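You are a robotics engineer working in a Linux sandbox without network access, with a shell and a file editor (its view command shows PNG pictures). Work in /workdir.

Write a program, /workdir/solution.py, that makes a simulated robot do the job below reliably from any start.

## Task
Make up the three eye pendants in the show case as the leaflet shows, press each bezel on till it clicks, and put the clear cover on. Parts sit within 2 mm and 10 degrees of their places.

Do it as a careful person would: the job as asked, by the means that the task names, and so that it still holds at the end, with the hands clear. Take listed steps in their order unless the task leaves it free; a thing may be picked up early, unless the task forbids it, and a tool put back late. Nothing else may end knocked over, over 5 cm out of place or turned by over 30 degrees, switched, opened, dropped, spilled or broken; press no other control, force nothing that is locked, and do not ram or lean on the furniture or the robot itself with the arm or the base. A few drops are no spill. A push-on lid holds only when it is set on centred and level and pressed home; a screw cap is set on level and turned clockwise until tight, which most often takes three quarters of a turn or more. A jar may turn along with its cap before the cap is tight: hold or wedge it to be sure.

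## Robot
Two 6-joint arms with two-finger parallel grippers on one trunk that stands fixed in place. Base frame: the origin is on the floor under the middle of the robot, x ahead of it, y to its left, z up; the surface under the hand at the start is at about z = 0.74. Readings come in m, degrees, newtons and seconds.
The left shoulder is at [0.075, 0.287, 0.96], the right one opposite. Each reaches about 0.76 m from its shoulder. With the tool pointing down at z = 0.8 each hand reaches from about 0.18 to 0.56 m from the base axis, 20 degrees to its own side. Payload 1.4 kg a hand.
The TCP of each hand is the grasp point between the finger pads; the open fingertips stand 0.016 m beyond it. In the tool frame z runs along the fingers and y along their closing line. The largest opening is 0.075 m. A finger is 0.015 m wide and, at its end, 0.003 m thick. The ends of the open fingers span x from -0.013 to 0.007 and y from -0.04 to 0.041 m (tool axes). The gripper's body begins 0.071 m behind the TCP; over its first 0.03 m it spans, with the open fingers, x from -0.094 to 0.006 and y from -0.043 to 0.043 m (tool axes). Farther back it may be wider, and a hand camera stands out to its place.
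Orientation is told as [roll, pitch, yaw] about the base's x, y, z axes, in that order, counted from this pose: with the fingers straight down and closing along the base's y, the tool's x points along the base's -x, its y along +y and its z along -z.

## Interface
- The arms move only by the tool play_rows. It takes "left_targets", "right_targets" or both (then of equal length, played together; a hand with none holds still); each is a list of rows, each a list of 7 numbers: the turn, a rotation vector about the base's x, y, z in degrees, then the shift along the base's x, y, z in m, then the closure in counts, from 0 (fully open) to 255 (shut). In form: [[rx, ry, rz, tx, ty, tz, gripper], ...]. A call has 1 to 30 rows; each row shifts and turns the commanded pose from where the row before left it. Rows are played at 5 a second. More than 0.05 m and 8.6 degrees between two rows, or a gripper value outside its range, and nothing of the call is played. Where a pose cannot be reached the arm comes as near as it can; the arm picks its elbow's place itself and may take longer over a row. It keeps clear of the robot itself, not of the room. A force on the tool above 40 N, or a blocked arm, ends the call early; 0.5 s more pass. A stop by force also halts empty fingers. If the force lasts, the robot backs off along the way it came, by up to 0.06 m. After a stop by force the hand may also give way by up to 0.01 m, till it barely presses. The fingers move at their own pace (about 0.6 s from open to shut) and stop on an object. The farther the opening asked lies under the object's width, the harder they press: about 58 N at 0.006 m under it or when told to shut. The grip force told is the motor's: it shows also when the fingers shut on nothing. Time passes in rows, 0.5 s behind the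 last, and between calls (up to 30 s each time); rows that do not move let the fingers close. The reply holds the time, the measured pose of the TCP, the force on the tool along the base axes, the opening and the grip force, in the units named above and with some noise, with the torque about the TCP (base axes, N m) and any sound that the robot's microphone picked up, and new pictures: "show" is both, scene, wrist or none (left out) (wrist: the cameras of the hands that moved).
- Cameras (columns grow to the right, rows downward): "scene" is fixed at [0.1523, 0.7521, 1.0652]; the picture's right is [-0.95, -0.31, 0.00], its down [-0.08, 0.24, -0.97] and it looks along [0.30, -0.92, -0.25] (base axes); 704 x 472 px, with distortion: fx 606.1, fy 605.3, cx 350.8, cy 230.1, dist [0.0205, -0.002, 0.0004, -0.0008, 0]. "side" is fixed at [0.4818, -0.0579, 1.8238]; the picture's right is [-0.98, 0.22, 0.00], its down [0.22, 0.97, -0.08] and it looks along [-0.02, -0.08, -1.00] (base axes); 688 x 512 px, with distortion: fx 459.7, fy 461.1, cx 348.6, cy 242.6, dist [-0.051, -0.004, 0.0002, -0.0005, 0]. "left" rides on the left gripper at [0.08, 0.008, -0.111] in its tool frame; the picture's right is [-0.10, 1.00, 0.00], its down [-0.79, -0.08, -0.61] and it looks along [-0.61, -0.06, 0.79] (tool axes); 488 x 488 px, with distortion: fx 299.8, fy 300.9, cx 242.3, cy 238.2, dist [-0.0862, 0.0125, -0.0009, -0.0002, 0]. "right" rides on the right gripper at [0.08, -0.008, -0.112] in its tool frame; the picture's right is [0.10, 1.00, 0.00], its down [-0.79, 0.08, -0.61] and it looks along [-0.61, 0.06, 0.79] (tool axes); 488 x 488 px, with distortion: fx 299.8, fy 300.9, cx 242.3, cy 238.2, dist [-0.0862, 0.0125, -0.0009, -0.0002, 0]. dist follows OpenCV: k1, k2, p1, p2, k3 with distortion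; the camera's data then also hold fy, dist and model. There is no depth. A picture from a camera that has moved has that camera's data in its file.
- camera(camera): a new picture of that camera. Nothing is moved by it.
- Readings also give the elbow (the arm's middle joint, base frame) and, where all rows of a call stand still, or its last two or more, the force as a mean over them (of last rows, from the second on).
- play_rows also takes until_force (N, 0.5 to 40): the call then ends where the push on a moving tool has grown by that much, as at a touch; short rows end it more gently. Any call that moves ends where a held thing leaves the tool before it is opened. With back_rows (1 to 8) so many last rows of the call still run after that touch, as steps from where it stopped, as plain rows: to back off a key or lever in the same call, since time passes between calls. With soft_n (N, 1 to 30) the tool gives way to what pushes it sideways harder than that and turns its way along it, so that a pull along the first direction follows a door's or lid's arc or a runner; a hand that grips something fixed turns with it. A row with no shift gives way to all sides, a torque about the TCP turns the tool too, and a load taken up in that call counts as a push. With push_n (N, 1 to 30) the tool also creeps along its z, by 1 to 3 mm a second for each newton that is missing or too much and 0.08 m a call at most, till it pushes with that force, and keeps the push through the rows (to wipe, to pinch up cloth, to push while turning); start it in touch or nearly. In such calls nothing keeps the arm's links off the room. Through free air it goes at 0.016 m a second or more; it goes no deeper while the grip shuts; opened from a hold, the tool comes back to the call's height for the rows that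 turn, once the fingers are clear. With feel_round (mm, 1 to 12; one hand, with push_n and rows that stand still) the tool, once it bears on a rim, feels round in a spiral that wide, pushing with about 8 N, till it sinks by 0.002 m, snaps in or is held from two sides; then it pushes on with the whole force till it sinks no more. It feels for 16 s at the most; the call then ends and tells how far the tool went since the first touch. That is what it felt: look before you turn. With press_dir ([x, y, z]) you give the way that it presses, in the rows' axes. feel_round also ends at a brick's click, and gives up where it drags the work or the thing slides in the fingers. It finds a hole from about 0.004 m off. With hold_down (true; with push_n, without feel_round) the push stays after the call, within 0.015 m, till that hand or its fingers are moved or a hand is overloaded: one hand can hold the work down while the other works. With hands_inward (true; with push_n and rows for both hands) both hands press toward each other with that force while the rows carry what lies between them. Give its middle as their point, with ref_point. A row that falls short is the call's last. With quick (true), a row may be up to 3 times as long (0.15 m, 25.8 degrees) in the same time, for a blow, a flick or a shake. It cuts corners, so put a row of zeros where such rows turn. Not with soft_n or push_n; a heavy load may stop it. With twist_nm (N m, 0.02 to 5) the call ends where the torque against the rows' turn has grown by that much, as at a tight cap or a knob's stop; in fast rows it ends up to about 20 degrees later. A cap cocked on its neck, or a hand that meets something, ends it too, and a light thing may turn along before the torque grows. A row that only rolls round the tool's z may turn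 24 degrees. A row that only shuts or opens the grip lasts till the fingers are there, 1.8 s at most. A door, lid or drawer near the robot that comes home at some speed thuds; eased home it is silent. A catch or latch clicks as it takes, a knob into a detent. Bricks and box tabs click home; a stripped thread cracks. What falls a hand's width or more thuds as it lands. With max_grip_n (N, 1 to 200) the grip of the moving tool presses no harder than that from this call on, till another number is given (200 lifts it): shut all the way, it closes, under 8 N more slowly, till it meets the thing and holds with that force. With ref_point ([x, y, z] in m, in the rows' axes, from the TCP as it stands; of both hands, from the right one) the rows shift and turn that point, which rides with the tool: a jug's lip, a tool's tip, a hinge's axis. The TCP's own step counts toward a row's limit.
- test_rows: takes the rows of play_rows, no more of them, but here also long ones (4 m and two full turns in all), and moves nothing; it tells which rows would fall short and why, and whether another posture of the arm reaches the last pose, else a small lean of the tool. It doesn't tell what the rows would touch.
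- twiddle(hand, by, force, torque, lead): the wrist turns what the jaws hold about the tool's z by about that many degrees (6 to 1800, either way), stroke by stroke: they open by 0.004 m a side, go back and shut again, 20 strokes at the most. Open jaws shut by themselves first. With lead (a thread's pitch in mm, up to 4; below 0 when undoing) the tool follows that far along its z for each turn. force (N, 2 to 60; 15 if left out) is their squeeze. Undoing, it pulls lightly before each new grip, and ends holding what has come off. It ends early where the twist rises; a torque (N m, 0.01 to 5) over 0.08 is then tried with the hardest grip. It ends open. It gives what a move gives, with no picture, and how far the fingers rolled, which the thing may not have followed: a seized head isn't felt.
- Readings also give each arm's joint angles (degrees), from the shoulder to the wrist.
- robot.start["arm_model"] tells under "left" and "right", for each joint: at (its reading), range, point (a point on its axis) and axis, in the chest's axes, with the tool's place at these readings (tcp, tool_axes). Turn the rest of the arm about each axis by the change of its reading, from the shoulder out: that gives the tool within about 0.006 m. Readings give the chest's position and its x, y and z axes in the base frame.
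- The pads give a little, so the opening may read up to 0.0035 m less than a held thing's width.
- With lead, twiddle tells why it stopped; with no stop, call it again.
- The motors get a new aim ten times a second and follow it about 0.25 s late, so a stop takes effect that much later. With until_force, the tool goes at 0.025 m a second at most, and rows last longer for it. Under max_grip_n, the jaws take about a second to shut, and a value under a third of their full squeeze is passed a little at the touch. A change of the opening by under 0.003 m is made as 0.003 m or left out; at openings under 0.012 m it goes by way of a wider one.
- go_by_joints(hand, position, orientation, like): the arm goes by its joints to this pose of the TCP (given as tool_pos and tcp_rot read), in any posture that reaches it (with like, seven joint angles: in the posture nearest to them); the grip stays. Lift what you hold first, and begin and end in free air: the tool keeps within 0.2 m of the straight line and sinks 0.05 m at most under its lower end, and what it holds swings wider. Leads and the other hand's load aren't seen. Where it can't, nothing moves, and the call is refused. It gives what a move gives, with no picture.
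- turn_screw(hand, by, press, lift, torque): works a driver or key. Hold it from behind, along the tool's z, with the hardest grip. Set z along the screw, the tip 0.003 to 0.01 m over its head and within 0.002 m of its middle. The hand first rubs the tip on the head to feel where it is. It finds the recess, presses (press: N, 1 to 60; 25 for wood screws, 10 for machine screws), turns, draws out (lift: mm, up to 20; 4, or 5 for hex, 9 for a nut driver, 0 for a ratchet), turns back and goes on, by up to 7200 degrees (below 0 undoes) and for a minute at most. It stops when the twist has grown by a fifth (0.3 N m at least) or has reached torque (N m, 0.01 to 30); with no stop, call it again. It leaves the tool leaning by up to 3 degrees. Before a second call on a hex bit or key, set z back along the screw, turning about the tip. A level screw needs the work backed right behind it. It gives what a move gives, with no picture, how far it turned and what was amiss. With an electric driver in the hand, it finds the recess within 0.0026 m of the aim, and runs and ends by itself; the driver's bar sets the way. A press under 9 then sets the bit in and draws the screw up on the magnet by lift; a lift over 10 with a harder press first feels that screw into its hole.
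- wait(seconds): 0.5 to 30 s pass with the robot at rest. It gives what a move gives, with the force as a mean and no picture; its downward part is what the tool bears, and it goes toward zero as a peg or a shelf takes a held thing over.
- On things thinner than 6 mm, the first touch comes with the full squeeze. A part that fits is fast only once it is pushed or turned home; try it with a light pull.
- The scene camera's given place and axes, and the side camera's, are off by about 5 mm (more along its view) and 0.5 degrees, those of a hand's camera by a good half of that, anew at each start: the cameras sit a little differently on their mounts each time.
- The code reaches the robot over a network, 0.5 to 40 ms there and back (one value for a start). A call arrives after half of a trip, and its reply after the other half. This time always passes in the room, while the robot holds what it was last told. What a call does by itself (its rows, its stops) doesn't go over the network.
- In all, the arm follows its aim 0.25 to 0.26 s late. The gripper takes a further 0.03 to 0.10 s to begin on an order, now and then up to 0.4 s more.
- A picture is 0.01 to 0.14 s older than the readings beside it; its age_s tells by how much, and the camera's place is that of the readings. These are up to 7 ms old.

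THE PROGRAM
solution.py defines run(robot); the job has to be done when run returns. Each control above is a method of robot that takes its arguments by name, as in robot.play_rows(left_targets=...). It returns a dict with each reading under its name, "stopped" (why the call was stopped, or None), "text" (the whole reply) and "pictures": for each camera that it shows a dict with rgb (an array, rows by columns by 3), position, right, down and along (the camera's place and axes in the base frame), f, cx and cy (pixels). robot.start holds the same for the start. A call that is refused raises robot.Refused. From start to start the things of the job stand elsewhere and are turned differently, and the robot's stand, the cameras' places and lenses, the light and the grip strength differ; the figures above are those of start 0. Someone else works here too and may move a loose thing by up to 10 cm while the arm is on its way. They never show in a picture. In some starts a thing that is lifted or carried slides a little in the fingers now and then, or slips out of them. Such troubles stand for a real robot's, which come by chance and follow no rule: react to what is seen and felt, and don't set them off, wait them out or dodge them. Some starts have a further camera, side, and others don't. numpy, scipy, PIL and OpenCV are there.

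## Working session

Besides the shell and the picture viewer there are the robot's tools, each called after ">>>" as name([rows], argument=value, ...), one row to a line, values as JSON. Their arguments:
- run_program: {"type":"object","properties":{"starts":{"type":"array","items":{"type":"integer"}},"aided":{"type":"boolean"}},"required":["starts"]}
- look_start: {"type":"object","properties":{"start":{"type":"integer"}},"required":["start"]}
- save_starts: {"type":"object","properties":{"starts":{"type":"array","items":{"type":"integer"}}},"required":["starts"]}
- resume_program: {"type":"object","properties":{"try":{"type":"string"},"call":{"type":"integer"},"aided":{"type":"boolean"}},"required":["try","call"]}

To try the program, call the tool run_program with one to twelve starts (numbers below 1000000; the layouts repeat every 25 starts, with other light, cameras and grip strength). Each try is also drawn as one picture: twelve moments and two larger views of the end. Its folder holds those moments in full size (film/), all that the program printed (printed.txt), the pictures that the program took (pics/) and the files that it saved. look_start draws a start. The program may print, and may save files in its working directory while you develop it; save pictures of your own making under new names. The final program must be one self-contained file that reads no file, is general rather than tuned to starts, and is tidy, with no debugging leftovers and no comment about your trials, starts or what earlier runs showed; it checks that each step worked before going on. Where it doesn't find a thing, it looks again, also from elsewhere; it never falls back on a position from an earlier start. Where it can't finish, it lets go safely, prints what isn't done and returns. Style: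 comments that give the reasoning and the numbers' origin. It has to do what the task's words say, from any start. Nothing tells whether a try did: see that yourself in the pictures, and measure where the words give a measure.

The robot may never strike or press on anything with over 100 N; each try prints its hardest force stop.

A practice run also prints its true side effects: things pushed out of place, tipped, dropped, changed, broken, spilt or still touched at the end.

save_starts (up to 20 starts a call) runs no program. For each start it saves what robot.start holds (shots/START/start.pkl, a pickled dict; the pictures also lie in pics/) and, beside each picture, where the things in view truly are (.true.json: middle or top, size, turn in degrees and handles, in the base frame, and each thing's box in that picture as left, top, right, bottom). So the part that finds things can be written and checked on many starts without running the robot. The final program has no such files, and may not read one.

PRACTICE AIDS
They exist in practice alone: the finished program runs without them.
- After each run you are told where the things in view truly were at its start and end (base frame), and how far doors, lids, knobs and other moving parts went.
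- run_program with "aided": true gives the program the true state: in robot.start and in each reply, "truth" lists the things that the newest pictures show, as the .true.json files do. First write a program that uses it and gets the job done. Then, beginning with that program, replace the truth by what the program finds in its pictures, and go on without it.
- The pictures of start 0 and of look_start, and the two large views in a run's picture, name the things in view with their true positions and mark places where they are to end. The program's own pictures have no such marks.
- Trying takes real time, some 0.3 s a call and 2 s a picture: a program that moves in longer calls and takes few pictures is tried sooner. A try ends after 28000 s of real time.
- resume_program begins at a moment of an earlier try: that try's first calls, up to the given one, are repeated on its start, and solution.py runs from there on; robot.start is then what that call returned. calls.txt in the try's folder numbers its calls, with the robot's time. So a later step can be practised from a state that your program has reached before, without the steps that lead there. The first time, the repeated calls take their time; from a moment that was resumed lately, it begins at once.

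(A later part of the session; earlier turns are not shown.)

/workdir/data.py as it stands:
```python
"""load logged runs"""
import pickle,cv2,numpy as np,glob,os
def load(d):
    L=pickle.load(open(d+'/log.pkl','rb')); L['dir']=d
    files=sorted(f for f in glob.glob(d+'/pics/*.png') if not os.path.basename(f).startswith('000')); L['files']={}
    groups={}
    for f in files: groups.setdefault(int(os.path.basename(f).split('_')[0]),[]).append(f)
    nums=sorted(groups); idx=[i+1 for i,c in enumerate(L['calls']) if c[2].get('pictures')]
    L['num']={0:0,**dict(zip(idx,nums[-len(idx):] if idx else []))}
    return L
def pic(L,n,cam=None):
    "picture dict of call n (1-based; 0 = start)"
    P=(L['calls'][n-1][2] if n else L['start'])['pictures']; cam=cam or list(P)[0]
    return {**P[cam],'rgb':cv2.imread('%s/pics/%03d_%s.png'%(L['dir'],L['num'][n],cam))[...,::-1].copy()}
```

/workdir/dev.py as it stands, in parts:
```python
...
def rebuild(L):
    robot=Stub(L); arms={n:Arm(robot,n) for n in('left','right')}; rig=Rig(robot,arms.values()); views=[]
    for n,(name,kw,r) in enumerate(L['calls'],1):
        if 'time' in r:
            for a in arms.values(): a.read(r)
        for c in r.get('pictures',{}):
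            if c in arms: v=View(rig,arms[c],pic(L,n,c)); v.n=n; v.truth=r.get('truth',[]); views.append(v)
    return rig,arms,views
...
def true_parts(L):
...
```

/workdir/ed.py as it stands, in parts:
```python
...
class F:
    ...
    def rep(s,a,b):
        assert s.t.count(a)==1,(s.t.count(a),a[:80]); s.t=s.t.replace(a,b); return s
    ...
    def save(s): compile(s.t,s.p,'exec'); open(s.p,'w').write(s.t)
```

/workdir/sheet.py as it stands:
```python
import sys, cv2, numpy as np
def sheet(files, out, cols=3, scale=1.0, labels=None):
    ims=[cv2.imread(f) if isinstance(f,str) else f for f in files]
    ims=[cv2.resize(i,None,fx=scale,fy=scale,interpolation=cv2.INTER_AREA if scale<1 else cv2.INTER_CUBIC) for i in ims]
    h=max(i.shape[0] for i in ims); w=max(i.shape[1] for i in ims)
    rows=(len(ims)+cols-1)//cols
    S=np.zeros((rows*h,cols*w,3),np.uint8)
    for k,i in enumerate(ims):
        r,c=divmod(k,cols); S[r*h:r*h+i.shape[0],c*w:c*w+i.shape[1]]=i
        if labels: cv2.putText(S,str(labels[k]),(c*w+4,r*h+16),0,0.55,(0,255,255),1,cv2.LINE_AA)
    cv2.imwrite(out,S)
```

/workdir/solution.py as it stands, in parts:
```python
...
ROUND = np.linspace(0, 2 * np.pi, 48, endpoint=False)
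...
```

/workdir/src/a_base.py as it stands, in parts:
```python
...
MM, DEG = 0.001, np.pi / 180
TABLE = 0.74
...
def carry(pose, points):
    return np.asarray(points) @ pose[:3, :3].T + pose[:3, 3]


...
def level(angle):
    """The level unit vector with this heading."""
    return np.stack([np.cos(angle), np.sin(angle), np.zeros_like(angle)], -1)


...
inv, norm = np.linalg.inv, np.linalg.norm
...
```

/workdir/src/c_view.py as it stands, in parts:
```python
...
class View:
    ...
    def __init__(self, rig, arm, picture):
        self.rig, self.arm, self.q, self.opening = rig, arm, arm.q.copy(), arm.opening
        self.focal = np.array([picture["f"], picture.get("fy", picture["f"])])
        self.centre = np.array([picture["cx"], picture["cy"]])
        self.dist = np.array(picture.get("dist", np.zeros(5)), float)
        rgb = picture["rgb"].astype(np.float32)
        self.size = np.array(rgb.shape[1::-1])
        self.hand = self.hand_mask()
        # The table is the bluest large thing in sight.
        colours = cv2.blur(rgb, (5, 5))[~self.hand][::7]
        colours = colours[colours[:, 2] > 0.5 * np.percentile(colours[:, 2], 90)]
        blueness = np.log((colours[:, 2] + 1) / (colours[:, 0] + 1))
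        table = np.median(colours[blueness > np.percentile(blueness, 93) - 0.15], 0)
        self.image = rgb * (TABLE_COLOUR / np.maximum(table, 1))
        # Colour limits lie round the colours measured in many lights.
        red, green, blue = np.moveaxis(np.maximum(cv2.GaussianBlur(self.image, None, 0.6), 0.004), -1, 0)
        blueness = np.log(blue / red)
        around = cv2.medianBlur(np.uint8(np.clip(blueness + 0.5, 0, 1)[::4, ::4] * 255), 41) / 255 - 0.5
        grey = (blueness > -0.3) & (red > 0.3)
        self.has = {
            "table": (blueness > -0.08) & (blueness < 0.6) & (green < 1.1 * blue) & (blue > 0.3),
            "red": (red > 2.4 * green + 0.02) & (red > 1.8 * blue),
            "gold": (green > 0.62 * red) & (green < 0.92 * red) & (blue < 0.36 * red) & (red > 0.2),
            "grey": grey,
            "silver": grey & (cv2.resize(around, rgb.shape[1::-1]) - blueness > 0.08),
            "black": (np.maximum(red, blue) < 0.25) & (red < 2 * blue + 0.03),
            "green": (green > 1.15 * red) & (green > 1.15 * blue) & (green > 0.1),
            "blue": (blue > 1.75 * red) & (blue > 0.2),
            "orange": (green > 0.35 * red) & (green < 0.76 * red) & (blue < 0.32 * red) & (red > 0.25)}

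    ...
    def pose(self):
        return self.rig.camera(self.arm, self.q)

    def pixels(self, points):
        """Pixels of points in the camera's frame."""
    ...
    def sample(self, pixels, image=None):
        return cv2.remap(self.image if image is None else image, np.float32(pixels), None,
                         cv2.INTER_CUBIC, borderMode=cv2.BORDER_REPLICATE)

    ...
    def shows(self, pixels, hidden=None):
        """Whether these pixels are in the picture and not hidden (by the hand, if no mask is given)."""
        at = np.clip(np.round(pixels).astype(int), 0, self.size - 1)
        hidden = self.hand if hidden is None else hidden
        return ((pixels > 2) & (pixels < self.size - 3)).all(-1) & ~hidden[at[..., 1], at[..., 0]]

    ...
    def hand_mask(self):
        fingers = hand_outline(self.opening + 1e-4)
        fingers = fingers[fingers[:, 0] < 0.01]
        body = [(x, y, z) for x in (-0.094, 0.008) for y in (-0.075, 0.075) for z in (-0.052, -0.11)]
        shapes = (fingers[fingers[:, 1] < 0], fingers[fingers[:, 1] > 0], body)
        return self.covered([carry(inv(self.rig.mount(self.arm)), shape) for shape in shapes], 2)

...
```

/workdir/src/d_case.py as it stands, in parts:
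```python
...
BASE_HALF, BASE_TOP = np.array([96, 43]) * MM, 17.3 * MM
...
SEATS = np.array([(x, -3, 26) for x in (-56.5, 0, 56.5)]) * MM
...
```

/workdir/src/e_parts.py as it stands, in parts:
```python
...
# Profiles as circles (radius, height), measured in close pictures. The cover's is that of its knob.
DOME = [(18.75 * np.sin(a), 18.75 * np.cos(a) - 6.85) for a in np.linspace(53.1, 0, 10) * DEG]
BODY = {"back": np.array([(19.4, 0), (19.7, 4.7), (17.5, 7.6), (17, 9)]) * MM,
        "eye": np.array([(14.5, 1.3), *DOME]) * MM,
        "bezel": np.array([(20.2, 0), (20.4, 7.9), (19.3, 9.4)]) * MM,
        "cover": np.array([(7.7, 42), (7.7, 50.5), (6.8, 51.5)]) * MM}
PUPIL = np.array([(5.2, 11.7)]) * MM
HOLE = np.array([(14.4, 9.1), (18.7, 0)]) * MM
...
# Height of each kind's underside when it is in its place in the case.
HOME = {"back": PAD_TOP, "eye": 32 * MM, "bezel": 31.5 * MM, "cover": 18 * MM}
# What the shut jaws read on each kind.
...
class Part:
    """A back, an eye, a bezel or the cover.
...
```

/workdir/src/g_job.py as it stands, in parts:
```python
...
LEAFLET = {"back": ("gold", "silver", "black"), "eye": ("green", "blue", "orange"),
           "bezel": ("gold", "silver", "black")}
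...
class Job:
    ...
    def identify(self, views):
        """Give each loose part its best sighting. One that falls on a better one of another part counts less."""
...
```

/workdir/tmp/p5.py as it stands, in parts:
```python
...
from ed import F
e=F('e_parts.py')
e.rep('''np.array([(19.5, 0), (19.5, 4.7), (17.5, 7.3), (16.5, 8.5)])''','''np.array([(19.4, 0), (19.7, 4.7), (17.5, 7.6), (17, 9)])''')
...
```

```bash
cd /workdir && sed -n 321,620p src/g_job.py; cat dev_log.py build.py o.sh
```

```text
        goal_for gives the tool's pose for a pose of the case; part is the part in hand, if any.
        """
        arm, rig = self.arm, self.rig
        for _ in range(3):
            goal = goal_for(rig.case)
            self.carry_to(part, lifted(goal, height))
            view = self.look()
            if part:
                self.see_held(view, part)
            rig.loosen_case(MM, 0.3 * DEG)
            fit = follow_case(view)
            if not fit:
                self.case_known = False
                raise Trouble("the case is not where it was")
            before, goal = goal, goal_for(view.pose @ fit.seen)
            if norm((goal - before)[:3, 3]) < 0.015:
                return goal
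        raise Trouble("the case does not stay in one place")

    def see_held(self, view, part):
        """Make sure that the held part has not slid, and mask it in the view."""
        pose = self.rig.tool(self.arm) @ self.held
        still = Fit(view, any_colour(part.round_edges), pose, spread(DEG, 1e-3, 2 * MM, 2 * MM), (4, 2, 1.5))
        if part.kind != "cover":
            still.pose = along_sight(view, still.pose, pose[2, 3], part.height - 4 * MM)
        dbg("   still", still.share, (inv(pose) @ still.pose)[:3, 3] * 1e3, self.arm.opening * 1e3, part=part.name, pose=pose, stage="still")  #DBG
        if norm((still.pose - pose)[:3, 3]) > 3 * MM or still.share < 0.3:
            raise Trouble(f"the {part.name} has slid in the jaws")
        shape = part.shape(9 * MM if part.kind == "back" else 0)
        view.hand |= view.covered([carry(inv(self.rig.mount(self.arm)) @ self.held, shape)], 2)

    def put_in(self, part, yaw, lean):
        """Set the held part down right over its place, and let it drop the last few millimetres."""
        arm, cover = self.arm, part.kind == "cover"
        self.trying = arm, carry(self.rig.case, part.home[:3, 3]), yaw, lean
        goal = self.hover(lambda case: self.seat_pose(part, yaw, lean, case), 0.04 if cover else 0.035, part)
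        points = carry(self.held, np.outer([-1, 1], X) * COVER_HALF[0] * cover)
        # The cover's rim has to get past the pad's top; the other parts come to rest.
        beyond, highest = (5 * MM, -2.7 * MM) if cover else (2 * MM, 3.5 * MM)
        for retry in range(4):
            if retry:
                arm.rise(0.016)
            gap = self.aim(goal, 0.7 * LEEWAY[part.kind], points, (14 if part.kind == "bezel" else 9) * MM)
            arm.sink(gap + beyond)
            if self.miss(goal, points)[:, 2].mean() > min(1.5 * MM, highest):
                arm.sink(4 * MM)
            off = self.miss(goal, points)
            dbg("   landed", off.ravel()[:6 if cover else 3] * 1e3, arm.force)  #DBG
            centred = norm(off[:, :2], axis=1).max() < LEEWAY[part.kind] * (1 + 0.2 * retry)
            if off[:, 2].mean() < highest and (centred or cover):
                if cover:
                    self.ease_down(lifted(goal, HOME["cover"] - LANDING["cover"]), points)
                self.let_go(part)
                return
        raise Trouble(f"the {part.name} does not come down in its place")

    def ease_down(self, goal, points):
        """The last bit of the cover's way. The shoulder alone would swing it against the pad."""
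        q = self.rig.joints(self.arm, goal)
        for retry in range(4):
            self.arm.follow([self.arm.raised(q, 4 * MM), self.arm.raised(q, 2 * MM), q], learn=0)
            off = self.miss(goal, points)
            dbg("   eased", off.ravel() * 1e3)  #DBG
            if norm(off[:, :2], axis=1).max() < (1.1 + 0.2 * retry) * MM:
                return
            q = self.arm.shifted(q, -0.5 * off.mean(0) * [1, 1, 0])

    def rest_on(self, part, point, opening, own=0):
        """Rest the fingertips on this point (in the case's frame) of a part in the case."""
        arm, yaw, lean = self.planner.touch(part, carry(self.rig.case, point), opening, self.arm, own)
        self.use(arm)
        self.trying = arm, carry(self.rig.case, point), yaw, lean
        arm.grip(opening)
        goal = self.hover(lambda case: grip_pose(yaw, lean, carry(case, point) + 2 * MM * level(yaw)), 0.035)
        arm.sink(self.aim(goal, 1.3 * MM, gap=12 * MM) + 4 * MM)
        dbg("   rests", self.miss(goal, TIP) * 1e3, arm.force, arm.name, yaw / DEG, lean / DEG)  #DBG

    def nudge(self, part, off):
        """A part that has caught on its seat's rim is slid toward the middle till it drops in."""
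        way = -off / norm(off)
        # On an eye the fingertips bear on the dome's far side, where they cannot slip off ahead.
        beside = (off - way * (7 * MM if part.kind == "eye" else 0)) @ self.rig.case[:3, :3]
        self.rest_on(part, carry(part.home, part.height * Z) + beside, 31 * MM if part.kind == "bezel" else 0)
        start = self.rig.tool(self.arm)
        for force in (1, 2, 3, 4):
            self.arm.push(force * way - 3 * Z, rows=2)
            dbg("   drag", force, self.miss(start, TIP) @ way * 1e3)  #DBG
            if self.miss(start, TIP) @ way > norm(off) + 3 * MM:
                break
        self.arm.push(0 * Z)
        self.arm.rise(0.03)

    def take_back(self, part, off):
        """Lift a part that lies badly out of the case, and put it on the table for a fresh start."""
        part.pose = frame(origin=off) @ self.rig.case @ part.home
        own = self.planner.grip_costs(part, heading(part.pose[:3, 0])) + (level(YAWS + np.pi / 2) @ off / MM)[:, None] ** 2
        # Beside a back the fingertips come to rest on the brass ring, and so do not grip it. Beside a
        # bezel they stop half way up its wall.
        height, opening = {"back": (RING_TOP, 46 * MM), "bezel": (RING_TOP + 8 * MM, part.opening),
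                           "cover": (HOME["cover"] + COVER_TOP, part.opening)}[part.kind]
        self.rest_on(part, (*(inv(self.rig.case) @ part.pose)[:2, 3], height), opening, own)
        self.arm.grip(0, 25)
        dbg("   took", self.arm.opening * 1e3)  #DBG
        # A back may be caught by its collar, which is 4 mm narrower.
        short = WIDTH[part.kind] - self.arm.opening
        if not -2.5 * MM < short < (5.5 if part.kind == "back" else 1.1) * MM:
            # Without its bezel a pendant is narrower: then the bezel has to be looked for.
            self.mark(part, part.kind != "bezel" or short < 0)
            raise Trouble(f"the jaws do not get hold of the {part.name} in the case")
        self.in_hand, self.held = part, inv(self.rig.tool(self.arm)) @ part.pose
        self.mark(part, False)
        self.arm.rise(0.04)
        self.set_aside(part)

    def set_aside(self, part):
        """Put the held part down on the nearest free spot."""
        tool, part.perched = self.rig.tool(self.arm), True
        yaw = heading(tool[:3, 1]) - np.pi / 2
        lean = np.arctan2(tool[:3, 2] @ level(yaw), -tool[2, 2])
        self.put_down(part, *self.planner.refuge(self.arm, part, lean, heading((tool @ self.held)[:3, 0]) - yaw))

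    def draw_nearer(self, part):
        arm, goal, pull = self.planner.stretch(part)
        self.use(arm)
        arm.grip(0, 25)
        before = part.pose
        arm.travel(self.rig.joints(arm, lifted(goal, 0.035)))
        self.track(part, 0.02)
        goal = frame(origin=(part.pose - before)[:3, 3]) @ goal
        arm.land(self.aim(goal, 3 * MM, gap=16 * MM))
        dbg("   hooked", self.miss(goal, TIP) * 1e3, arm.force)  #DBG
        # Aiming 6 mm under the touch makes the soft joints press with 2 to 3 N.
        arm.follow([arm.shifted(arm.q, pull * share - 6 * MM * Z) for share in np.linspace(0.1, 1, 10)], learn=0)
        part.pose = frame(origin=0.8 * pull) @ part.pose
        arm.rise(0.04)

    # -------- the steps; each gives True once its aim is reached, and else is called again

    def step_toward(self, part, seat):
        """One move of a part that has just been looked at. True if it was let go over its seat."""
        move = self.planner.move(part, seat)
        dbg(heights=np.uint8(self.planner.heights * 1e3), at=part.pose)  #DBG
        if move is None:
            self.draw_nearer(part)
            return False
        arm, yaw, lean, end_yaw, spot = move
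        dbg("  move", part.name, arm.name, yaw / DEG, lean / DEG, end_yaw / DEG, spot, "perched" * bool(part.perched))  #DBG
        self.use(arm)
        self.pick(part, yaw, lean)
        if spot is None:
            self.put_in(part, end_yaw, lean)
        else:
            self.put_down(part, end_yaw, lean, spot)
        return spot is None

    def lay_flat(self, part):
        """An eye that lies on something may hide or pin another part, so it is set aside first."""
        self.locate(part)
        if part.perched:
            self.step_toward(part, None)
            return False
        return True

    def fit_in(self, part):
        if not part.seated:
            if not self.case_known:
                self.see_case()
            self.locate(part)
            if not self.step_toward(part, self.rig.case @ frame(origin=(*part.home[:2, 3], LANDING[part.kind]))):
                return False
            self.mark(part, True)
        return self.settle(part) and (part.kind != "bezel" or self.press(part))

    def mark(self, part, seated):
        part.seated = seated
        self.rig.contents = [carry(other.home, other.shape(2 * MM)) for other in self.parts if other.seated]

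    def settle(self, part):
        """See that a part which was let go over its seat lies right. False if it has to be put in anew."""
        for retry in range(5):
            self.trying = None
            self.arm.grip(WIDEST)
            badness, off = off_home(part, [self.see_case(carry(part.home, part.height * Z), swing=swing * DEG, lean=10 * DEG)
                                           for swing in np.array([-50, 50]) + (0, 20, -20)[retry % 3]])
            dbg("  check", part.name, badness, None if off is None else off * 1e3, stage="check", part=part.name)  #DBG
            if badness < 1 + 0.1 * retry:
                return True
            if retry == 0 and (off is None or norm(off) < 1.5 * MM):
                continue        # a doubtful case gets a look from other sides first
            if off is None or retry == 4:
                break
            if part.kind == "cover" or part.kind != "eye" and (retry >= 2 or norm(off) < 1.5 * MM):
                self.take_back(part, off)
                return False
            self.nudge(part, off)
        # The click is a surer sign of a bezel than its looks.
        if part.kind == "bezel" and self.press(part, tries=1):
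            return True
        self.mark(part, False)
        part.pose = self.rig.case @ part.home
        return False

    def press(self, part, tries=3):
        """Press on a bezel on both sides of the eye, harder and harder, till it snaps. False if it doesn't."""
        for retry in range(tries):
            if part in self.clicked:
                break
            # 31 mm puts the fingertips on the bezel's flat top, clear of the dome.
            before = sum(arm.snaps for arm in self.arms)
            try:
                self.rest_on(part, carry(part.home, part.height * Z), 31 * MM)
                for force in range(4, 31, 3):
                    # A share away from the shoulder takes load off the wrist, whose motors are the softest.
                    self.arm.push(force * ((0.3, 0.45, 0.15)[retry] * level(self.arm.q[0]) - Z), rows=2)
                    if sum(arm.snaps for arm in self.arms) > before:
                        break
                dbg("   press", force, self.arm.force)  #DBG
            finally:
                if sum(arm.snaps for arm in self.arms) > before:
                    self.clicked.add(part)
            self.arm.push(0 * Z)
            self.arm.rise(0.03)
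            if part not in self.clicked:
                self.planner.failures.append(self.trying)
        if part not in self.clicked and tries > 1:
            self.take_back(part, np.zeros(3))
        return part in self.clicked

    def recover(self):
        """After a trouble: put down what is still held, and get the hand clear."""
        arm, part = self.arm, self.in_hand
        if self.trying:
            self.planner.failures.append(self.trying)
        arm.push(0 * Z)
        if part and arm.opening > part.radius:
            self.set_aside(part)
        elif part:
            self.let_go(part)
            part.pose[2, 3], part.perched = TABLE, False
        else:
            if arm.closure == 255 and arm.opening > 5 * MM:
                arm.grip(arm.opening + 8 * MM)
            arm.rise(0.03)

    def persist(self, step, *part):
        """Repeat a step till it is done, clearing up after each trouble."""
        patience, trouble = 12, None
        while patience > 0:
            try:
                if trouble:
                    self.recover()
                trouble = self.trying = None
                dbg(step.__name__, *[p.name for p in part])  #DBG
                if step(*part):
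                    return
            except (Trouble, self.robot.Refused) as latest:
                dbg("TROUBLE", str(latest)[:200])  #DBG
                trouble = latest
            patience -= 6 if isinstance(trouble, Lost) else 1
        raise Trouble(trouble or f"the {part[0].name} does not go into its place")

    def withdraw(self):
        """Leave the hands empty and clear of the work."""
        for step in (self.recover, self.recover, self.put_down_here, self.arm.park):
            try:
                if step == self.arm.park or self.in_hand:
                    step()
            except (Trouble, self.robot.Refused) as trouble:
                print(f"While clearing away, {trouble}.")

    def put_down_here(self):
        self.arm.land(self.arm.tip_height() - TABLE - self.in_hand.grip_height)
        self.let_go(self.in_hand)


def run(robot):
    job = Job(robot)
    undone = list(job.parts)
    try:
        job.persist(job.survey)
        for part in job.parts:
            if part.kind == "eye":
                job.persist(job.lay_flat, part)
        while undone:
            job.persist(job.fit_in, undone[0])
            undone.pop(0)
        print("The three pendants are made up and the cover is on.")
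    except Trouble as trouble:
        print(f"Stopped, because {trouble}. Not in place: {', '.join(part.name for part in undone)}.")
    job.withdraw()


# ---- development only
import pickle, time
NOTES = []
class Logged:
    def __init__(s, robot):
        s.robot, s.start, s.Refused, s.calls = robot, robot.start, robot.Refused, []
    def __getattr__(s, name):
        def call(**k):
            if len(s.calls) > 750 or sum(1 for n in NOTES if n[1][:1] == ('TROUBLE',)) > 7: raise RuntimeError('dev cap')
            r = getattr(s.robot, name)(**k)
            s.calls.append((name, k, {**r, 'pictures': {c: {a: b for a, b in p.items() if a != 'rgb'} for c, p in r.get('pictures', {}).items()}}))
            return r
        return call
def dbg(*a, **k):
    NOTES.append((len(ROBOT.calls) if ROBOT else 0, a, k))
    if a:
        with np.printoptions(precision=2, suppress=True, linewidth=200):
            print(len(ROBOT.calls) if ROBOT else 0, *[round(float(x), 2) if isinstance(x, (float, np.floating)) else x for x in a], file=OUT, flush=True)
ROBOT = None
OUT = None
_run = run
def run(robot):
    global ROBOT, OUT
    ROBOT = Logged(robot); OUT = open('out.txt', 'w'); t = time.process_time()
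    try: _run(ROBOT)
    except Exception:
        import traceback; dbg('CRASH', traceback.format_exc()); print('CRASH', traceback.format_exc()[-100:])
    finally:
        dbg('cpu', time.process_time() - t)
        pickle.dump(dict(start={**robot.start, 'pictures': {c: {a: b for a, b in p.items() if a != 'rgb'} for c, p in robot.start['pictures'].items()}}, calls=ROBOT.calls, notes=NOTES), open('log.pkl', 'wb'))
"""python build.py [final | extra.py ...]"""
import glob,sys,re
text=''.join(open(f).read().rstrip('\n')+'\n\n\n' for f in sorted(glob.glob('/workdir/src/[a-z]_*.py')))
if sys.argv[1:]==['final']:
    text=''.join(l for l in text.splitlines(True) if not l.rstrip().endswith('#DBG')).rstrip('\n')+'\n'
else:
    text+=''.join(open(f).read()+'\n' for f in sys.argv[1:])+open('/workdir/dev_log.py').read()
compile(text,'solution.py','exec'); open('/workdir/solution.py','w').write(text)
#!/bin/bash
# o.sh dir [pattern] : condensed log
grep -E "${2:-TROUBLE|CRASH|  move|check|press |drag|cpu|stretch}" $1/out.txt | sed -E 's/ +/ /g; s/the commanded pose is now the measured one//' | cut -c1-${3:-150}
```

```bash
cd /workdir && cat t55.py; echo ------; cat t54.py; echo -----; cat t41.py; ls runs | tail -30; df -h . | tail -1
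```

```text
"chains straddle -> in hand -> truth"
from t45 import *
T=pickle.load(open('tmp/tracks.pkl','rb')); import collections
G=collections.defaultdict(list)
for h in H:
    prev=[s for s in T if s['d']==h['d'] and s['n']<h['n']]
    if len(prev)<2 or prev[-1]['stage']!='held' or 'straddle' not in prev[-2] or h['n']-prev[-1]['n']>4: continue
    a,b=prev[-2:]; c,k=h['part'].split(); p=Part(k,c)
    for s in(a,b): s['view'].image=np.float32(s['view'].image)
    v=a['view']; tip=carry(a['tool'],TIP)[2]; mid=p.height-4*MM
    f=fit_part(v,p,along_sight(v,upright(a['pose']),tip,mid),square(9*MM,1.2*MM),depth=10*MM)
    true=carry(inv(h['cam']@h['tool']),h['true']); yaw=heading(b['tool'][:3,1])-np.pi/2; res=[]
    ray=carry(f.pose,p.height*Z)-v.pose[:3,3]
    for trust in(0,1/(1+(.3*norm(ray)/ray[2])**2),1):
        pose=along_sight(v,f.pose,f.pose[2,3]+trust*(tip-f.pose[2,3]),mid); held=inv(a['tool'])@pose
        held[:3,3]-=carry(held,mid*Z)[1]*Y
        w=b['view']; pose=b['tool']@held
        g=fit_part(w,p,pose,np.outer(np.arange(-2,2.1,.5)*MM,pose[:3,:3].T@level(yaw)))
        zf=along_sight(w,g.pose,pose[2,3],mid)
        r=carry(g.pose,mid*Z)-w.pose[:3,3]; r/=norm(r); d=carry(g.pose,mid*Z)-carry(pose,mid*Z); iso=frame(origin=-r*(d@r))@g.pose
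        res+=[(carry(b['tool'],true)-q[:3,3])@level(yaw)*1e3 for q in(pose,g.pose,zf,iso)]
    G[(k if c!='silver' else 'sil '+k,bool(h['lean']>26))].append(res+[g.share])
print('per trust 0/mix/1: straddle, free, zfix, iso')
for k in sorted(G): a=np.array(G[k]); print(k,len(a),'share min %.2f'%a[:,-1].min(),'\n  mean',a.mean(0)[:-1].round(1),'\n  sd  ',a.std(0)[:-1].round(1))
------
from t48 import *
S=prep2(lambda n:n in('gold back','black back')); Hh=prep(lambda n:n in('gold back','black back')); print(len(S),np.round(total(S,lambda p,eye:p.round_edges(eye)),3))
def make(x):
    body=np.array([(x[0],0),(x[1],x[2]),(x[3],x[4]),(x[5],x[6])])*MM
    return lambda p,eye:(*outline(body,ROUND,eye,1),np.tile(p.off,(48,1)))
x=descend(S,make,[19.5,19.5,4.7,17.5,7.6,16.5,9],[.3]*7,w=0); print('hover',np.round(total(Hh,make(x)),2))
S=prep2(lambda n:n=='silver back'); Hh=prep(lambda n:n=='silver back')
def make2(y):
    body=np.array([(y[0],y[1]),(y[2],y[3])])*MM
    def e(p,eye):
        a=outline(body,ROUND,eye,1); b=outline(np.array([y[4:6]])*MM,heading(eye)+np.linspace(-50,50,16)*DEG,eye,1)
        return np.vstack([a[0],b[0]]),np.vstack([a[1],b[1]]),np.vstack([np.tile(OFF_SILVER,(48,1)),np.zeros((16,3))])
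    return e
y=descend(S,make2,[19.5,4.7,17,8.6,17.5,8.5],[.3,.001,.3,.3,.3,.3],w=0); print('hover',np.round(total(Hh,make2(y)),2))
S=prep2(lambda n:n in('gold bezel','black bezel')); Hh=prep(lambda n:n in('gold bezel','black bezel')); print(len(S),np.round(total(S,lambda p,eye:p.round_edges(eye)),3))
def make3(x):
    body=np.array([(x[0],0),(x[1],x[2]),(x[3],x[4])])*MM; hole=np.array([(x[5],x[6]),(x[7],0)])*MM
    def e(p,eye):
        parts=[outline(body,ROUND,eye,1),outline(hole,ROUND[::2],eye,-1)]; pts,ln=[np.vstack(c) for c in zip(*parts)]
        return pts,ln,np.outer(np.r_[np.ones(48),-np.ones(24)],p.off)
    return e
x=descend(S,make3,[20.5,20.5,7.9,19.5,9.4,14.1,9.2,18.6],[.3]*8,w=0); print('hover',np.round(total(Hh,make3(x)),2))
-----
"collect track/held/still/examine views with the pose before the fit -> tmp/tracks.pkl"
from dev import *
import copy
out=[]
for d in sys.argv[1:]:
    L,rig,views=replay(d); N={}; lean=0; perched=False; last={}
    for n,a,k in L['notes']:
        if a[:1]==('  move',): lean=a[4]; perched=bool(a[-1])
        if a[:1]==('   straddle',) and n in N: N[n]['straddle']=a[1:4]
        if a[:1]==('TROUBLE',) and n in N: N[n]['trouble']=a[1]
        if k.get('stage') in('track','held','still','examine'):
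            N[n]=dict(k,lean=lean,perched=perched,a=a)
    for v in views:
        if v.n not in N: continue
        k=N[v.n]
        if not('straddle' in k or 'trouble' in k or k['stage']=='held'): continue
        v2=copy.copy(v); v2.rig=copy.copy(rig); v2.rig.state=rig.state.copy(); v2.arm=copy.copy(v.arm); v2.rig.mounts={v2.arm:rig.mounts[v.arm]}; v2.arm.robot=None; v2.arm.true_pose=None; v2.has={}
        v2.image=np.float16(v2.image); v2.truth=None
        out.append(dict(k,d=d[5:8]+'_'+d[14:],n=v.n,view=v2,tool=rig.tool(v.arm,v.q)))
pickle.dump(out,open('tmp/tracks.pkl','wb')); print(len(out))
019_start12
019_start9
020_start0
020_start18
020_start9
021_start0
021_start12
021_start18
021_start9
022_start0
022_start12
022_start18
022_start23
022_start9
023_start10
023_start14
023_start16
023_start19
024_start100
024_start101
024_start102
024_start103
024_start104
024_start105
024_start106
024_start107
024_start108
024_start111
024_start113
024_start114
/dev/vda        252G  7.1G   75G   9% /
```

```bash
cd /workdir && cat dev.py | head -80; cat ed.py; cat pv.py; cat t45.py | head -30; cat t44.py
```

```text
"""offline helpers: program namespace + rebuilding rig/views from logs"""
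import glob,sys,os,pickle,cv2,numpy as np
from data import *
from sheet import sheet
np.set_printoptions(precision=2,suppress=True,linewidth=190)
def dbg(*a,**k): pass
for f in sorted(glob.glob('/workdir/src/[a-z]_*.py')): exec(compile(open(f).read(),f,'exec'))
class Stub:
    def __init__(s,L): s.start=L['start']
def rebuild(L):
    robot=Stub(L); arms={n:Arm(robot,n) for n in('left','right')}; rig=Rig(robot,arms.values()); views=[]
    for n,(name,kw,r) in enumerate(L['calls'],1):
        if 'time' in r:
            for a in arms.values(): a.read(r)
        for c in r.get('pictures',{}):
            if c in arms: v=View(rig,arms[c],pic(L,n,c)); v.n=n; v.truth=r.get('truth',[]); views.append(v)
    return rig,arms,views
def show(v,fits=(),sc=2,mask=None,crop=None,gain=150):
    im=np.clip(255*np.clip(v.image[...,::-1]*gain/255,0,1)**.8,0,255).astype(np.uint8); im=cv2.resize(im,None,fx=sc,fy=sc,interpolation=cv2.INTER_CUBIC)
    if mask is not None: cv2.drawContours(im,cv2.findContours(cv2.resize(mask.astype(np.uint8),None,fx=sc,fy=sc,interpolation=0),1,1)[0],-1,(255,255,0))
    for f in fits:
        for p,u,m,s in zip(*f.trace):
            if s: cv2.circle(im,tuple(np.round(((p+.5)*sc-.5)*8).astype(int)),8,(0,255,0) if u and abs(m)<.8 else (255,0,255),-1,cv2.LINE_AA,3)
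    if crop is not None: im=cv2.getRectSubPix(im,(int(crop[2]*sc),int(crop[3]*sc)),(float(crop[0]*sc),float(crop[1]*sc)))
    return im
def truths(L):
    "all truth entries seen, by name"
    out={}
    for r in [L['start']]+[c[2] for c in L['calls']]:
        for t in r.get('truth',[]): out.setdefault((t['name'],tuple(np.round(t['centre'],2))),t)
    return list(out.values())
def calibrated(d):
    L=load(d); rig,arms,views=rebuild(L); rig.state,rig.doubt=[x.copy() for x in pickle.load(open('/workdir/tmp/rigs.pkl','rb'))[d]]
    for v in views: v.hand=v.hand_mask()
    return L,rig,arms,views
KEYS=['back gold','eye green','back silver','eye blue','back black','eye orange','cover','bezel gold','bezel silver','bezel black']
def true_parts(L):
    "key -> truth; order of the truth lists gives the colour (needs all in view somewhere)"
    lists=[r['truth'] for r in [L['start']]+[c[2] for c in L['calls']] if r.get('truth')]
    key=lambda t:(t['name'],tuple(np.round(t['centre'],2)))
    out={}
    for name,keys in(('locket back',KEYS[0:6:2]),('locket eye',KEYS[1:6:2]),('snap bezel',KEYS[7:]),('case cover',['cover']),('show case',['case'])):
        items={key(t):t for l in lists for t in l if t['name']==name}
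        before={k:set() for k in items}
        for l in lists:
            ks=[key(t) for t in l if t['name']==name]
            for i,k in enumerate(ks): before[k]|=set(ks[:i])
        for _ in range(3):
            for k in before: before[k]|=set().union(*[before[j] for j in before[k]])
        for kk,k in zip(keys,sorted(items,key=lambda k:len(before[k]))): out[kk]=items[k]
    return out
def replay(d):
    "views with the rig state that the run had then"
    L=load(d); rig,arms,views=rebuild(L); S={n:k['rig'] for n,a,k in L['notes'] if 'rig' in k}
    def each():
        for v in views:
            if v.n in S: rig.state=S[v.n].copy()
            v.hand=v.hand_mask(); yield v
    return L,rig,each()
"tiny edit helper"
class F:
    def __init__(s,name): s.p='/workdir/src/'+name; s.t=open(s.p).read()
    def rep(s,a,b):
        assert s.t.count(a)==1,(s.t.count(a),a[:80]); s.t=s.t.replace(a,b); return s
    def between(s,a,b,new):
        "replace from the start of a up to (not incl.) b; b None = end"
        assert s.t.count(a)==1,(s.t.count(a),a[:80]); i=s.t.index(a); j=len(s.t) if b is None else s.t.index(b,i+1); s.t=s.t[:i]+new+s.t[j:]; return s
    def save(s): compile(s.t,s.p,'exec'); open(s.p,'w').write(s.t)
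"python pv.py dir n1 n2 ... [-c cx,cy,w,h] [-s scale] [-k cols]: montage of a run's pictures"
import sys,glob,cv2,numpy as np
from sheet import sheet
from data import *
a=sys.argv[1:]; o={'-c':'244,170,300,300','-s':'1.3','-k':'4'}
for k in o:
    if k in a: i=a.index(k); o[k]=a[i+1]; del a[i:i+2]
cx,cy,w,h=map(int,o['-c'].split(',')); ims=[]; L=load(a[0])
for n in a[1:]:
    im=cv2.getRectSubPix(pic(L,int(n))['rgb'][...,::-1].copy(),(w,h),(cx,cy)).astype(float)
    ims.append(np.clip(255*(im/np.percentile(im,99.5))**.75,0,255).astype(np.uint8))
sheet(ims,'tmp/s.png',int(o['-k']),float(o['-s']),a[1:])
"calibrate outline models on held samples at their true pose"
from dev import *
from scipy.optimize import minimize
H=pickle.load(open('tmp/held.pkl','rb'))
def prep(sel):
    out=[]
    for s in H:
        if not sel(s['part']) or s['tilt']>2: continue
        v=s['view']; v.image=np.float32(v.image); c,k=s['part'].split()
        pose=v.pose@inv(s['cam'])@frame(origin=s['true']); out.append((v,Part(k,c),pose,s))
    return out
def across(v,pose,half,step):
    ray=pose[:3,3]-v.pose[:3,3]; ray=ray@pose[:3,:3]/norm(ray); a=np.cross(ray,Z); a/=norm(a); b=np.cross(a,ray)
    return square(half,step)@np.array([a,b,ray]),b
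def total(S,edges):
    sc=[];up=[]
    for v,p,pose,s in S:
        sh,b=across(v,pose,2*MM,.4*MM); q,x=search(v,lambda eye:edges(p,eye),[pose],sh); sc.append(x); up.append((inv(pose)@q)[:3,3]@b)
    return np.mean(sc),np.mean(up)*1e3,np.std(up)*1e3
def descend(S,make,x,steps,rounds=3,w=.03):
    x=np.array(x,float); f=lambda x:(lambda r:r[0]-w*r[1]**2)(total(S,make(x))); best=f(x)
    for r in range(rounds):
        for k in range(len(x)):
            for sg in(1,-1):
                while True:
                    y=x.copy(); y[k]+=sg*steps[k]/(1+(r>0)); g=f(y)
                    if g>best+1e-4: x,best=y,g
                    else: break
    print(x,np.round(total(S,make(x)),3)); return x
if __name__=='__main__':
"in-hand samples with the true pose in the camera (from the case in the hover view) -> tmp/held.pkl"
from dev import *
import copy
NAME={'back':'locket back','eye':'locket eye','bezel':'snap bezel','cover':'case cover'}
out=[]
for d in sys.argv[1:]:
    L,rig,views=replay(d); N={}; C={}
    for n,a,k in L['notes']:
        if a[:1]==('  move',): lean=a[4]
        if k.get('stage')=='still': N[n]=dict(k,lean=lean)
        if 'contents' in k: C[n]=k['contents']
    for v in views:
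        if v.n not in N or N[v.n]['part']=='cover': continue
        k=N[v.n]; c,kind=k['part'].split(); p=Part(kind,c)
        w=copy.copy(v); w.rig=copy.copy(rig); w.rig.state=rig.state.copy(); w.rig.doubt=np.diag(np.r_[Rig.SPREAD*.1,Rig.SPREAD*.1,.002,.002,.01]**2)
        w.rig.contents=C[v.n]; w.arm=copy.copy(v.arm); w.rig.mounts={w.arm:rig.mounts[v.arm]}; w.arm.true_pose=None; w.arm.robot=None
        seen=inv(w.pose)@k['pose']; hand=w.hand.copy(); tool=inv(w.pose)@w.rig.tool(w.arm,w.q)
        w.hand=hand|w.covered([carry(seen,p.shape(9*MM if kind=='back' else 0))],2)
        f=follow_case(w); w.hand=hand
        cs=[t for t in v.truth if t['name']=='show case']; ts=[t for t in v.truth if t['name']==NAME[kind]]
        if not f or not cs or not ts: continue
        T=frame(turn(Z,cs[0]['yaw']*DEG),(*cs[0]['centre'][:2],TABLE)); cam=T@inv(f.seen)
        t=min(ts,key=lambda t:norm(np.array(t['centre'])-carry(cam,seen[:3,3])))
        true=np.array(t['centre'])-(kind=='back')*4.5*MM*level(t['yaw']*DEG+np.pi/2)-{'back':4.3,'eye':6,'bezel':4.7}[kind]*MM*Z
        w.has={}; w.image=np.float16(w.image)
        out.append(dict(d=d[5:8]+'_'+d[14:],n=v.n,part=k['part'],lean=k['lean'],view=w,cam=cam,seen=seen,true=true,tilt=t['tilt'],tool=tool))
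pickle.dump(out,open('tmp/held.pkl','wb'))
import collections
G=collections.defaultdict(list)
for s in out:
    yaw=heading((s['cam']@s['tool'])[:3,1])-np.pi/2
    e=turn(Z,-yaw)@(s['true']-(s['cam']@s['seen'])[:3,3])*1e3
    G[(s['part'] if 'eye' not in s['part'] else 'eye',bool(s['lean']>26))].append(np.r_[e,s['tilt']])
for k in sorted(G): a=np.array(G[k]); print(k,len(a),'true-est',a.mean(0).round(1),'sd',a.std(0).round(1))
```

```bash
cd /workdir && ./o.sh runs/024_start102 "TROUBLE|CRASH|  move|check|found silver back|examine silver back|fit_in" | head -50; cat data.py; python - <<'E'
from dev import *
L=load('runs/024_start102')
print([ (t['name'],t['centre']) for t in L['start']['truth']][:30])
E
```

```text
46 found silver back 0.8 [533.39 -95.21 739.78]
55 fit_in gold back
58 move gold back left 310.0 35.0 0.0 None 
75 TROUBLE the jaws shut to 35 mm, which is not the gold back
78 fit_in gold back
81 move gold back left 270.0 30.0 330.0 None 
107 check gold back 0.53 [ 0.57 -0.38 0. ]
107 fit_in silver back
111 examine silver back 0.46 0.29 [554.84 -87.05 738.1 ] -37.0
113 examine silver back 0.88 0.78 [535.02 -91.88 738.56] 77.0
113 move silver back right 350.0 15.0 110.0 [ 0.3 -0.04 0.74] 
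130 fit_in silver back
133 examine silver back 0.77 0.75 [304.14 -41.05 739.02] -163.0
133 move silver back left 290.0 35.0 350.0 None 
152 TROUBLE a finger has landed on something beside the silver back
154 fit_in silver back
159 examine silver back 0.81 0.58 [305.17 -43.32 738.86] -163.0
159 move silver back left 250.0 35.0 310.0 None 
177 TROUBLE a finger has landed on something beside the silver back
179 fit_in silver back
184 examine silver back 0.71 0.43 [304.91 -43.41 740.18] -163.0
184 move silver back right 60.0 5.0 80.0 [ 0.3 -0.08 0.74] 
203 fit_in silver back
206 examine silver back 0.73 0.78 [301.66 -78.95 738.95] -143.0
206 move silver back left 300.0 35.0 340.0 None 
210 TROUBLE the silver back is not where it was
212 fit_in silver back
215 examine silver back 1.0 0.42 [241.48 -54.66 744.99] -149.0
244 found silver back 0.26 [ 676.1 -269.99 740.83]
247 examine silver back 0.98 0.08 [ 673.85 -272.25 745.43] -15.0
251 examine silver back 0.96 0.09 [ 674.89 -271.68 745.11] -129.0
278 TROUBLE the silver back is nowhere to be seen
280 fit_in silver back
307 found silver back 0.32 [777.29 147.32 740.11]
315 examine silver back 0.33 0.46 [892.54 199.44 739.98] -56.0
342 found silver back 0.27 [741.59 -93.7 740.98]
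345 examine silver back 0.77 0.11 [ 679.93 -270.97 742.89] -166.0
349 TROUBLE the silver back is nowhere to be seen
"""load logged runs"""
import pickle,cv2,numpy as np,glob,os
def load(d):
    L=pickle.load(open(d+'/log.pkl','rb')); L['dir']=d
    files=sorted(f for f in glob.glob(d+'/pics/*.png') if not os.path.basename(f).startswith('000')); L['files']={}
    groups={}
    for f in files: groups.setdefault(int(os.path.basename(f).split('_')[0]),[]).append(f)
    nums=sorted(groups); idx=[i+1 for i,c in enumerate(L['calls']) if c[2].get('pictures')]
    L['num']={0:0,**dict(zip(idx,nums[-len(idx):] if idx else []))}
    return L
def pic(L,n,cam=None):
    "picture dict of call n (1-based; 0 = start)"
    P=(L['calls'][n-1][2] if n else L['start'])['pictures']; cam=cam or list(P)[0]
    return {**P[cam],'rgb':cv2.imread('%s/pics/%03d_%s.png'%(L['dir'],L['num'][n],cam))[...,::-1].copy()}
[('show case', [0.627, 0.059, 0.755]), ('locket back', [0.466, 0.002, 0.744]), ('locket eye', [0.433, 0.071, 0.746]), ('locket back', [0.539, -0.092, 0.744]), ('locket eye', [0.472, 0.426, 0.746]), ('locket back', [0.478, -0.357, 0.744]), ('locket eye', [0.459, 0.214, 0.746]), ('case cover', [0.628, 0.287, 0.766]), ('snap bezel', [0.414, -0.114, 0.745]), ('snap bezel', [0.688, -0.268, 0.745]), ('snap bezel', [0.371, -0.196, 0.745]), ('drying board', [0.518, 0.324, 0.747]), ('clay horn', [0.5, 0.53, 0.76]), ('clay horn', [0.558, 0.53, 0.76])]
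```

```bash
cd /workdir && cat > t56.py <<'E'
"collect survey+examine views with the true loose parts -> tmp/sv/*.pkl (rig state after the survey)"
from dev import *
import copy
os.makedirs('tmp/sv',exist_ok=True)
for d in sys.argv[1:]:
    L=load(d); rig,arms,views=rebuild(L); S={n:k['rig'] for n,a,k in L['notes'] if 'rig' in k}
    nend=[n for n,a,k in L['notes'] if a[:1]==(' wall',)][0]; final=S[max(n for n in S if n<=nend)]
    P=true_parts(dict(L,calls=L['calls'][:nend]))
    sw=[v for v in views if v.n<=nend][:12]; rig.state=final.copy(); out=[]
    for v in sw:
        v.hand=v.hand_mask(); im=np.maximum(cv2.GaussianBlur(v.image,None,.6),.004); b=np.log(im[...,2]/im[...,0])
        for key in('back silver','bezel silver'):
            if key not in P: continue
            t=P[key]; c=np.array(t['centre']); c[2]=TABLE+8*MM
            if key[1]=='a': c-=4.5*MM*level(t['yaw']*DEG+np.pi/2)
            pts=c+np.vstack([level(ROUND)*r*MM for r in((5,10,16) if key[1]=='a' else (17,))]); px=v.pixels(carry(inv(v.pose),pts))
            if v.shows(px).all(): out.append((key,np.percentile(v.sample(px[None],b),[20,50,80]).round(2),round(float(np.median(v.sample(px[None],im[...,0]))),2)))
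    wood={}
    for v in sw:
        im=np.maximum(cv2.GaussianBlur(v.image,None,.6),.004); b=np.log(im[...,2]/im[...,0])
        pts=carry(rig.case,np.array([(x,y,BASE_TOP) for x in np.linspace(-.08,.08,9) for y in(-.039,.039)])); px=v.pixels(carry(inv(v.pose),pts))
        if v.shows(px).all(): wood.setdefault('case',[]).append(np.median(v.sample(px[None],b)))
        for t in L['start']['truth']:
            if t['name'] in('drying board',):
                px=v.pixels(carry(inv(v.pose),np.array(t['centre'])+7*MM*Z+level(ROUND)*.012))
                if v.shows(px).all(): wood.setdefault('board',[]).append(np.median(v.sample(px[None],b)))
    print(d[-3:],{k:np.round(np.median(x),2) for k,x in wood.items()},*[f"{k[:2]}{p[1]:.2f}/{r}" for k,p,r in out])
E
python t56.py runs/024_start* runs/023_* 2>&1 | sed 's/np.float32//g' | cut -c1-230
```

```text
100 {'board': (-0.84), 'case': (-2.0)} be0.17/0.72 ba0.01/0.77 be0.22/0.72 be0.19/0.68 be0.19/0.56 ba-0.07/0.62 be0.21/0.65
101 {'board': (-1.3), 'case': (-2.16)} ba0.01/0.68 be0.03/0.65 ba-0.15/1.15 be0.07/1.07 ba-0.19/1.04 be-0.00/0.95 ba-0.17/0.96 ba-0.05/0.7 ba-0.18/1.05 be0.01/0.91
102 {'board': (-0.9), 'case': (-1.2)} ba-0.11/0.89 ba0.05/0.76 be0.38/0.54 be0.31/0.58 ba-0.07/0.69 ba-0.05/0.62
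103 {'board': (-1.17), 'case': (-2.07)} ba-0.13/0.74 be-0.07/0.93 ba-0.12/0.91 be0.04/0.6 ba-0.10/0.75 be-0.01/0.58 ba-0.11/0.75 be0.02/0.72 be0.10/0.74
104 {'board': (-0.98), 'case': (-2.02)} ba-0.00/0.75 be0.15/0.59 be0.16/0.6 ba-0.09/0.85 be0.13/0.75 ba-0.10/0.82 ba-0.06/0.73 ba-0.05/0.78 be0.28/0.52
105 {'case': (-1.4), 'board': (-0.79)} ba0.04/0.75 be0.14/0.69 be0.09/0.57 ba-0.06/0.84 ba-0.07/0.74 be0.14/0.54
106 {'board': (-1.12), 'case': (-2.42)} be0.03/0.84 be0.13/0.81 be0.21/0.6
107 {'board': (-0.99), 'case': (-1.9)} be0.10/0.44 ba-0.03/0.85 be-0.00/0.82 be0.15/0.42
108 {'board': (-0.88), 'case': (-2.16)} ba-0.13/0.72 ba-0.12/0.77 be0.07/0.71 ba-0.14/0.78 ba-0.01/0.89 be0.15/0.7 be0.13/0.75 ba-0.09/0.77 ba-0.06/0.74 be0.16/0.45
111 {'board': (-1.12)} ba-0.01/0.76 be0.09/0.75 ba-0.27/0.86 be-0.18/0.77 ba-0.24/0.86 be0.01/0.77 ba0.13/0.99 ba0.03/0.77 ba-0.01/0.75 be0.15/0.79 be0.14/0.84
113 {'board': (-0.86), 'case': (-1.87)} be0.14/0.61 be0.11/0.67 be0.10/0.69 ba-0.06/0.7 be0.17/0.67 be0.40/0.46
114 {'board': (-0.93), 'case': (-2.37)} be0.36/0.42 ba0.15/0.67 be0.31/0.52 ba0.07/0.6 ba0.14/0.72 ba0.19/0.73
t10 {'board': (-0.95), 'case': (-1.52)} be0.18/0.71 ba-0.02/0.7 be0.11/0.68 ba-0.11/0.84 be0.16/0.79 be0.17/0.83 be0.13/0.58 ba-0.05/0.7
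t14 {'board': (-0.84), 'case': (-1.77)} ba0.10/0.7 be0.31/0.49 be0.37/0.47 ba-0.00/0.69 be0.26/0.5 ba-0.03/0.69 ba0.02/0.63 ba0.11/0.63
t16 {'board': (-1.15), 'case': (-1.95)} be0.13/0.66 be-0.02/0.73 ba-0.09/0.58 be0.22/0.91 be0.10/0.78
t19 {'board': (-0.9), 'case': (-2.06)} be0.07/0.64 ba0.01/0.8 be0.27/0.32
```

```bash
cd /workdir && python - <<'E'
from ed import F
F('c_view.py').rep("grey = (blueness > -0.3) & (red > 0.3)","grey = (blueness > -0.6) & (red > 0.3)").save()
F('e_parts.py').rep("18.75 * np.cos(a) - 6.85)","18.75 * np.cos(a) - 7.65)").rep("[(14.5, 1.3), *DOME]","[(14.5, 0.5), *DOME]").rep("[(5.2, 11.7)]","[(5.2, 10.9)]").rep('"eye": 32 * MM','"eye": 32.8 * MM').save()
E
cat > t57.py <<'E'
"re-run identify on the survey views: score of the right place per part (negative = wrong place chosen)"
from dev import *
for d in sys.argv[1:]:
    L=load(d); rig,arms,views=rebuild(L); S={n:k['rig'] for n,a,k in L['notes'] if 'rig' in k}
    nend=[n for n,a,k in L['notes'] if a[:1]==(' wall',)][0]; rig.state=S[max(n for n in S if n<=nend)].copy()
    P=true_parts(dict(L,calls=L['calls'][:nend])); sw=[v for v in views if v.n<=nend][:12]
    for v in sw: v.hand=v.hand_mask()
    job=Job.__new__(Job); job.parts=[Part(kind,colour,seat) for kind,colours in LEAFLET.items() for colour,seat in zip(colours,SEATS)]+[Part('cover','gold')]; job.refuted=[]
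    sc={}
    def dbg(*a,**k):
        if a[:1]==(' found',): sc[a[1]]=a[2]
    job.identify(sw); row=[]
    for p in job.parts:
        key='cover' if p.kind=='cover' else p.kind+' '+p.colour
        if p.pose is None: row.append(' none'); continue
        ok=key not in P or norm(np.array(P[key]['centre'][:2])-p.pose[:2,3])<.03
        row.append('%5.2f'%(sc[p.name]*(1 if ok else -1)))
    print(d[5:8],d[14:].rjust(3),*row,flush=True)
E
time python t57.py runs/024_start* runs/023_* runs/021_*; for d in runs/024_start*; do grep -E " found silver" $d/out.txt | head -2 | awk '{printf "%s %s; ", $4,$5}'; done
```

```text
bezel 0.86; back 0.82; back 0.91; bezel 0.78; bezel 0.93; back 0.8; back 0.95; bezel 0.68; back 0.94; bezel 0.84; back 0.91; bezel 0.81; bezel 0.91; back 0.77; bezel 0.92; back 0.83; back 0.94; bezel 0.88; back 0.77; bezel 0.77; back 0.91; bezel 0.9; bezel 0.92; back 0.58; Traceback (most recent call last):
  File "/workdir/t57.py", line 17, in <module>
    row.append('%5.2f'%(sc[p.name]*(1 if ok else -1)))
                        ~~^^^^^^^^
KeyError: 'gold back'

real	0m9.555s
user	0m9.204s
sys	0m0.843s
```

```bash
cd /workdir && sed -i 's/^    job.identify(sw); row=\[\]/    import dev; dev.dbg=dbg; job.identify(sw); row=[]/' t57.py && time python t57.py runs/024_start* runs/023_* runs/021_*
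```

```text
024 100  0.92  0.72  0.90  0.90  0.50  0.91  0.81  0.89  0.85  0.82
024 101  0.91 -0.88  0.91  0.92  0.94  0.90  0.89  0.51  0.86  0.94
024 102  0.92  0.74  0.80  0.91  0.88  0.91  0.89  0.91  0.90  0.95
024 103  0.90  0.93  0.89  0.93  0.91  0.88  0.84  0.74  0.85  0.89
024 104  0.88  0.91  0.86  0.58  0.90  0.95  0.88  0.90  0.92  0.73
024 105  0.88  0.85  0.89  0.36  0.84  0.91  0.88  0.85  0.91  0.88
024 106 -0.91  0.86  0.88  0.90  0.91  0.91 -0.86  0.90 -0.90  0.96
024 107  0.89  0.81  0.88  0.95  0.50  0.91  0.86  0.92  0.91  0.95
024 108  0.89  0.91  0.88  0.57  0.91  0.52  0.86  0.89  0.87  0.95
024 111  0.91  0.75  0.91  0.52  0.93  0.48  0.86  0.79  0.81  0.96
024 113  0.94  0.82  0.73  0.90  0.92  0.89  0.90  0.85  0.85  0.56
024 114  0.91  0.77  0.73  0.92  0.94  0.89  0.87  0.81  0.87  0.90
023  10  0.94  0.73  0.54  0.93  0.90  0.43  0.87  0.84  0.73  0.69
023  14  0.91  0.81  0.91  0.93  0.95  0.89  0.91  0.89  0.92  0.88
023  16  0.87  0.65  0.93  0.61  0.93  0.93  0.90  0.87  0.89  0.90
023  19  0.93  0.83  0.86  0.93  0.57  0.91  0.90  0.74  0.89  0.91
021   0  0.92  0.77  0.89  0.94  0.52  0.90  0.82  0.90  0.85  0.89
021  12  0.73  0.88  0.91  0.91  0.90  0.92  0.96  0.88  0.91  0.92
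021  18  0.90  0.81  0.92  0.95  0.92  0.94  0.88  0.91  0.93  0.90
021   9  0.85  0.74  0.95  0.92  0.91  0.92  0.83  0.80  0.49  0.85
real	2m59.168s
user	2m59.864s
sys	0m4.312s
```

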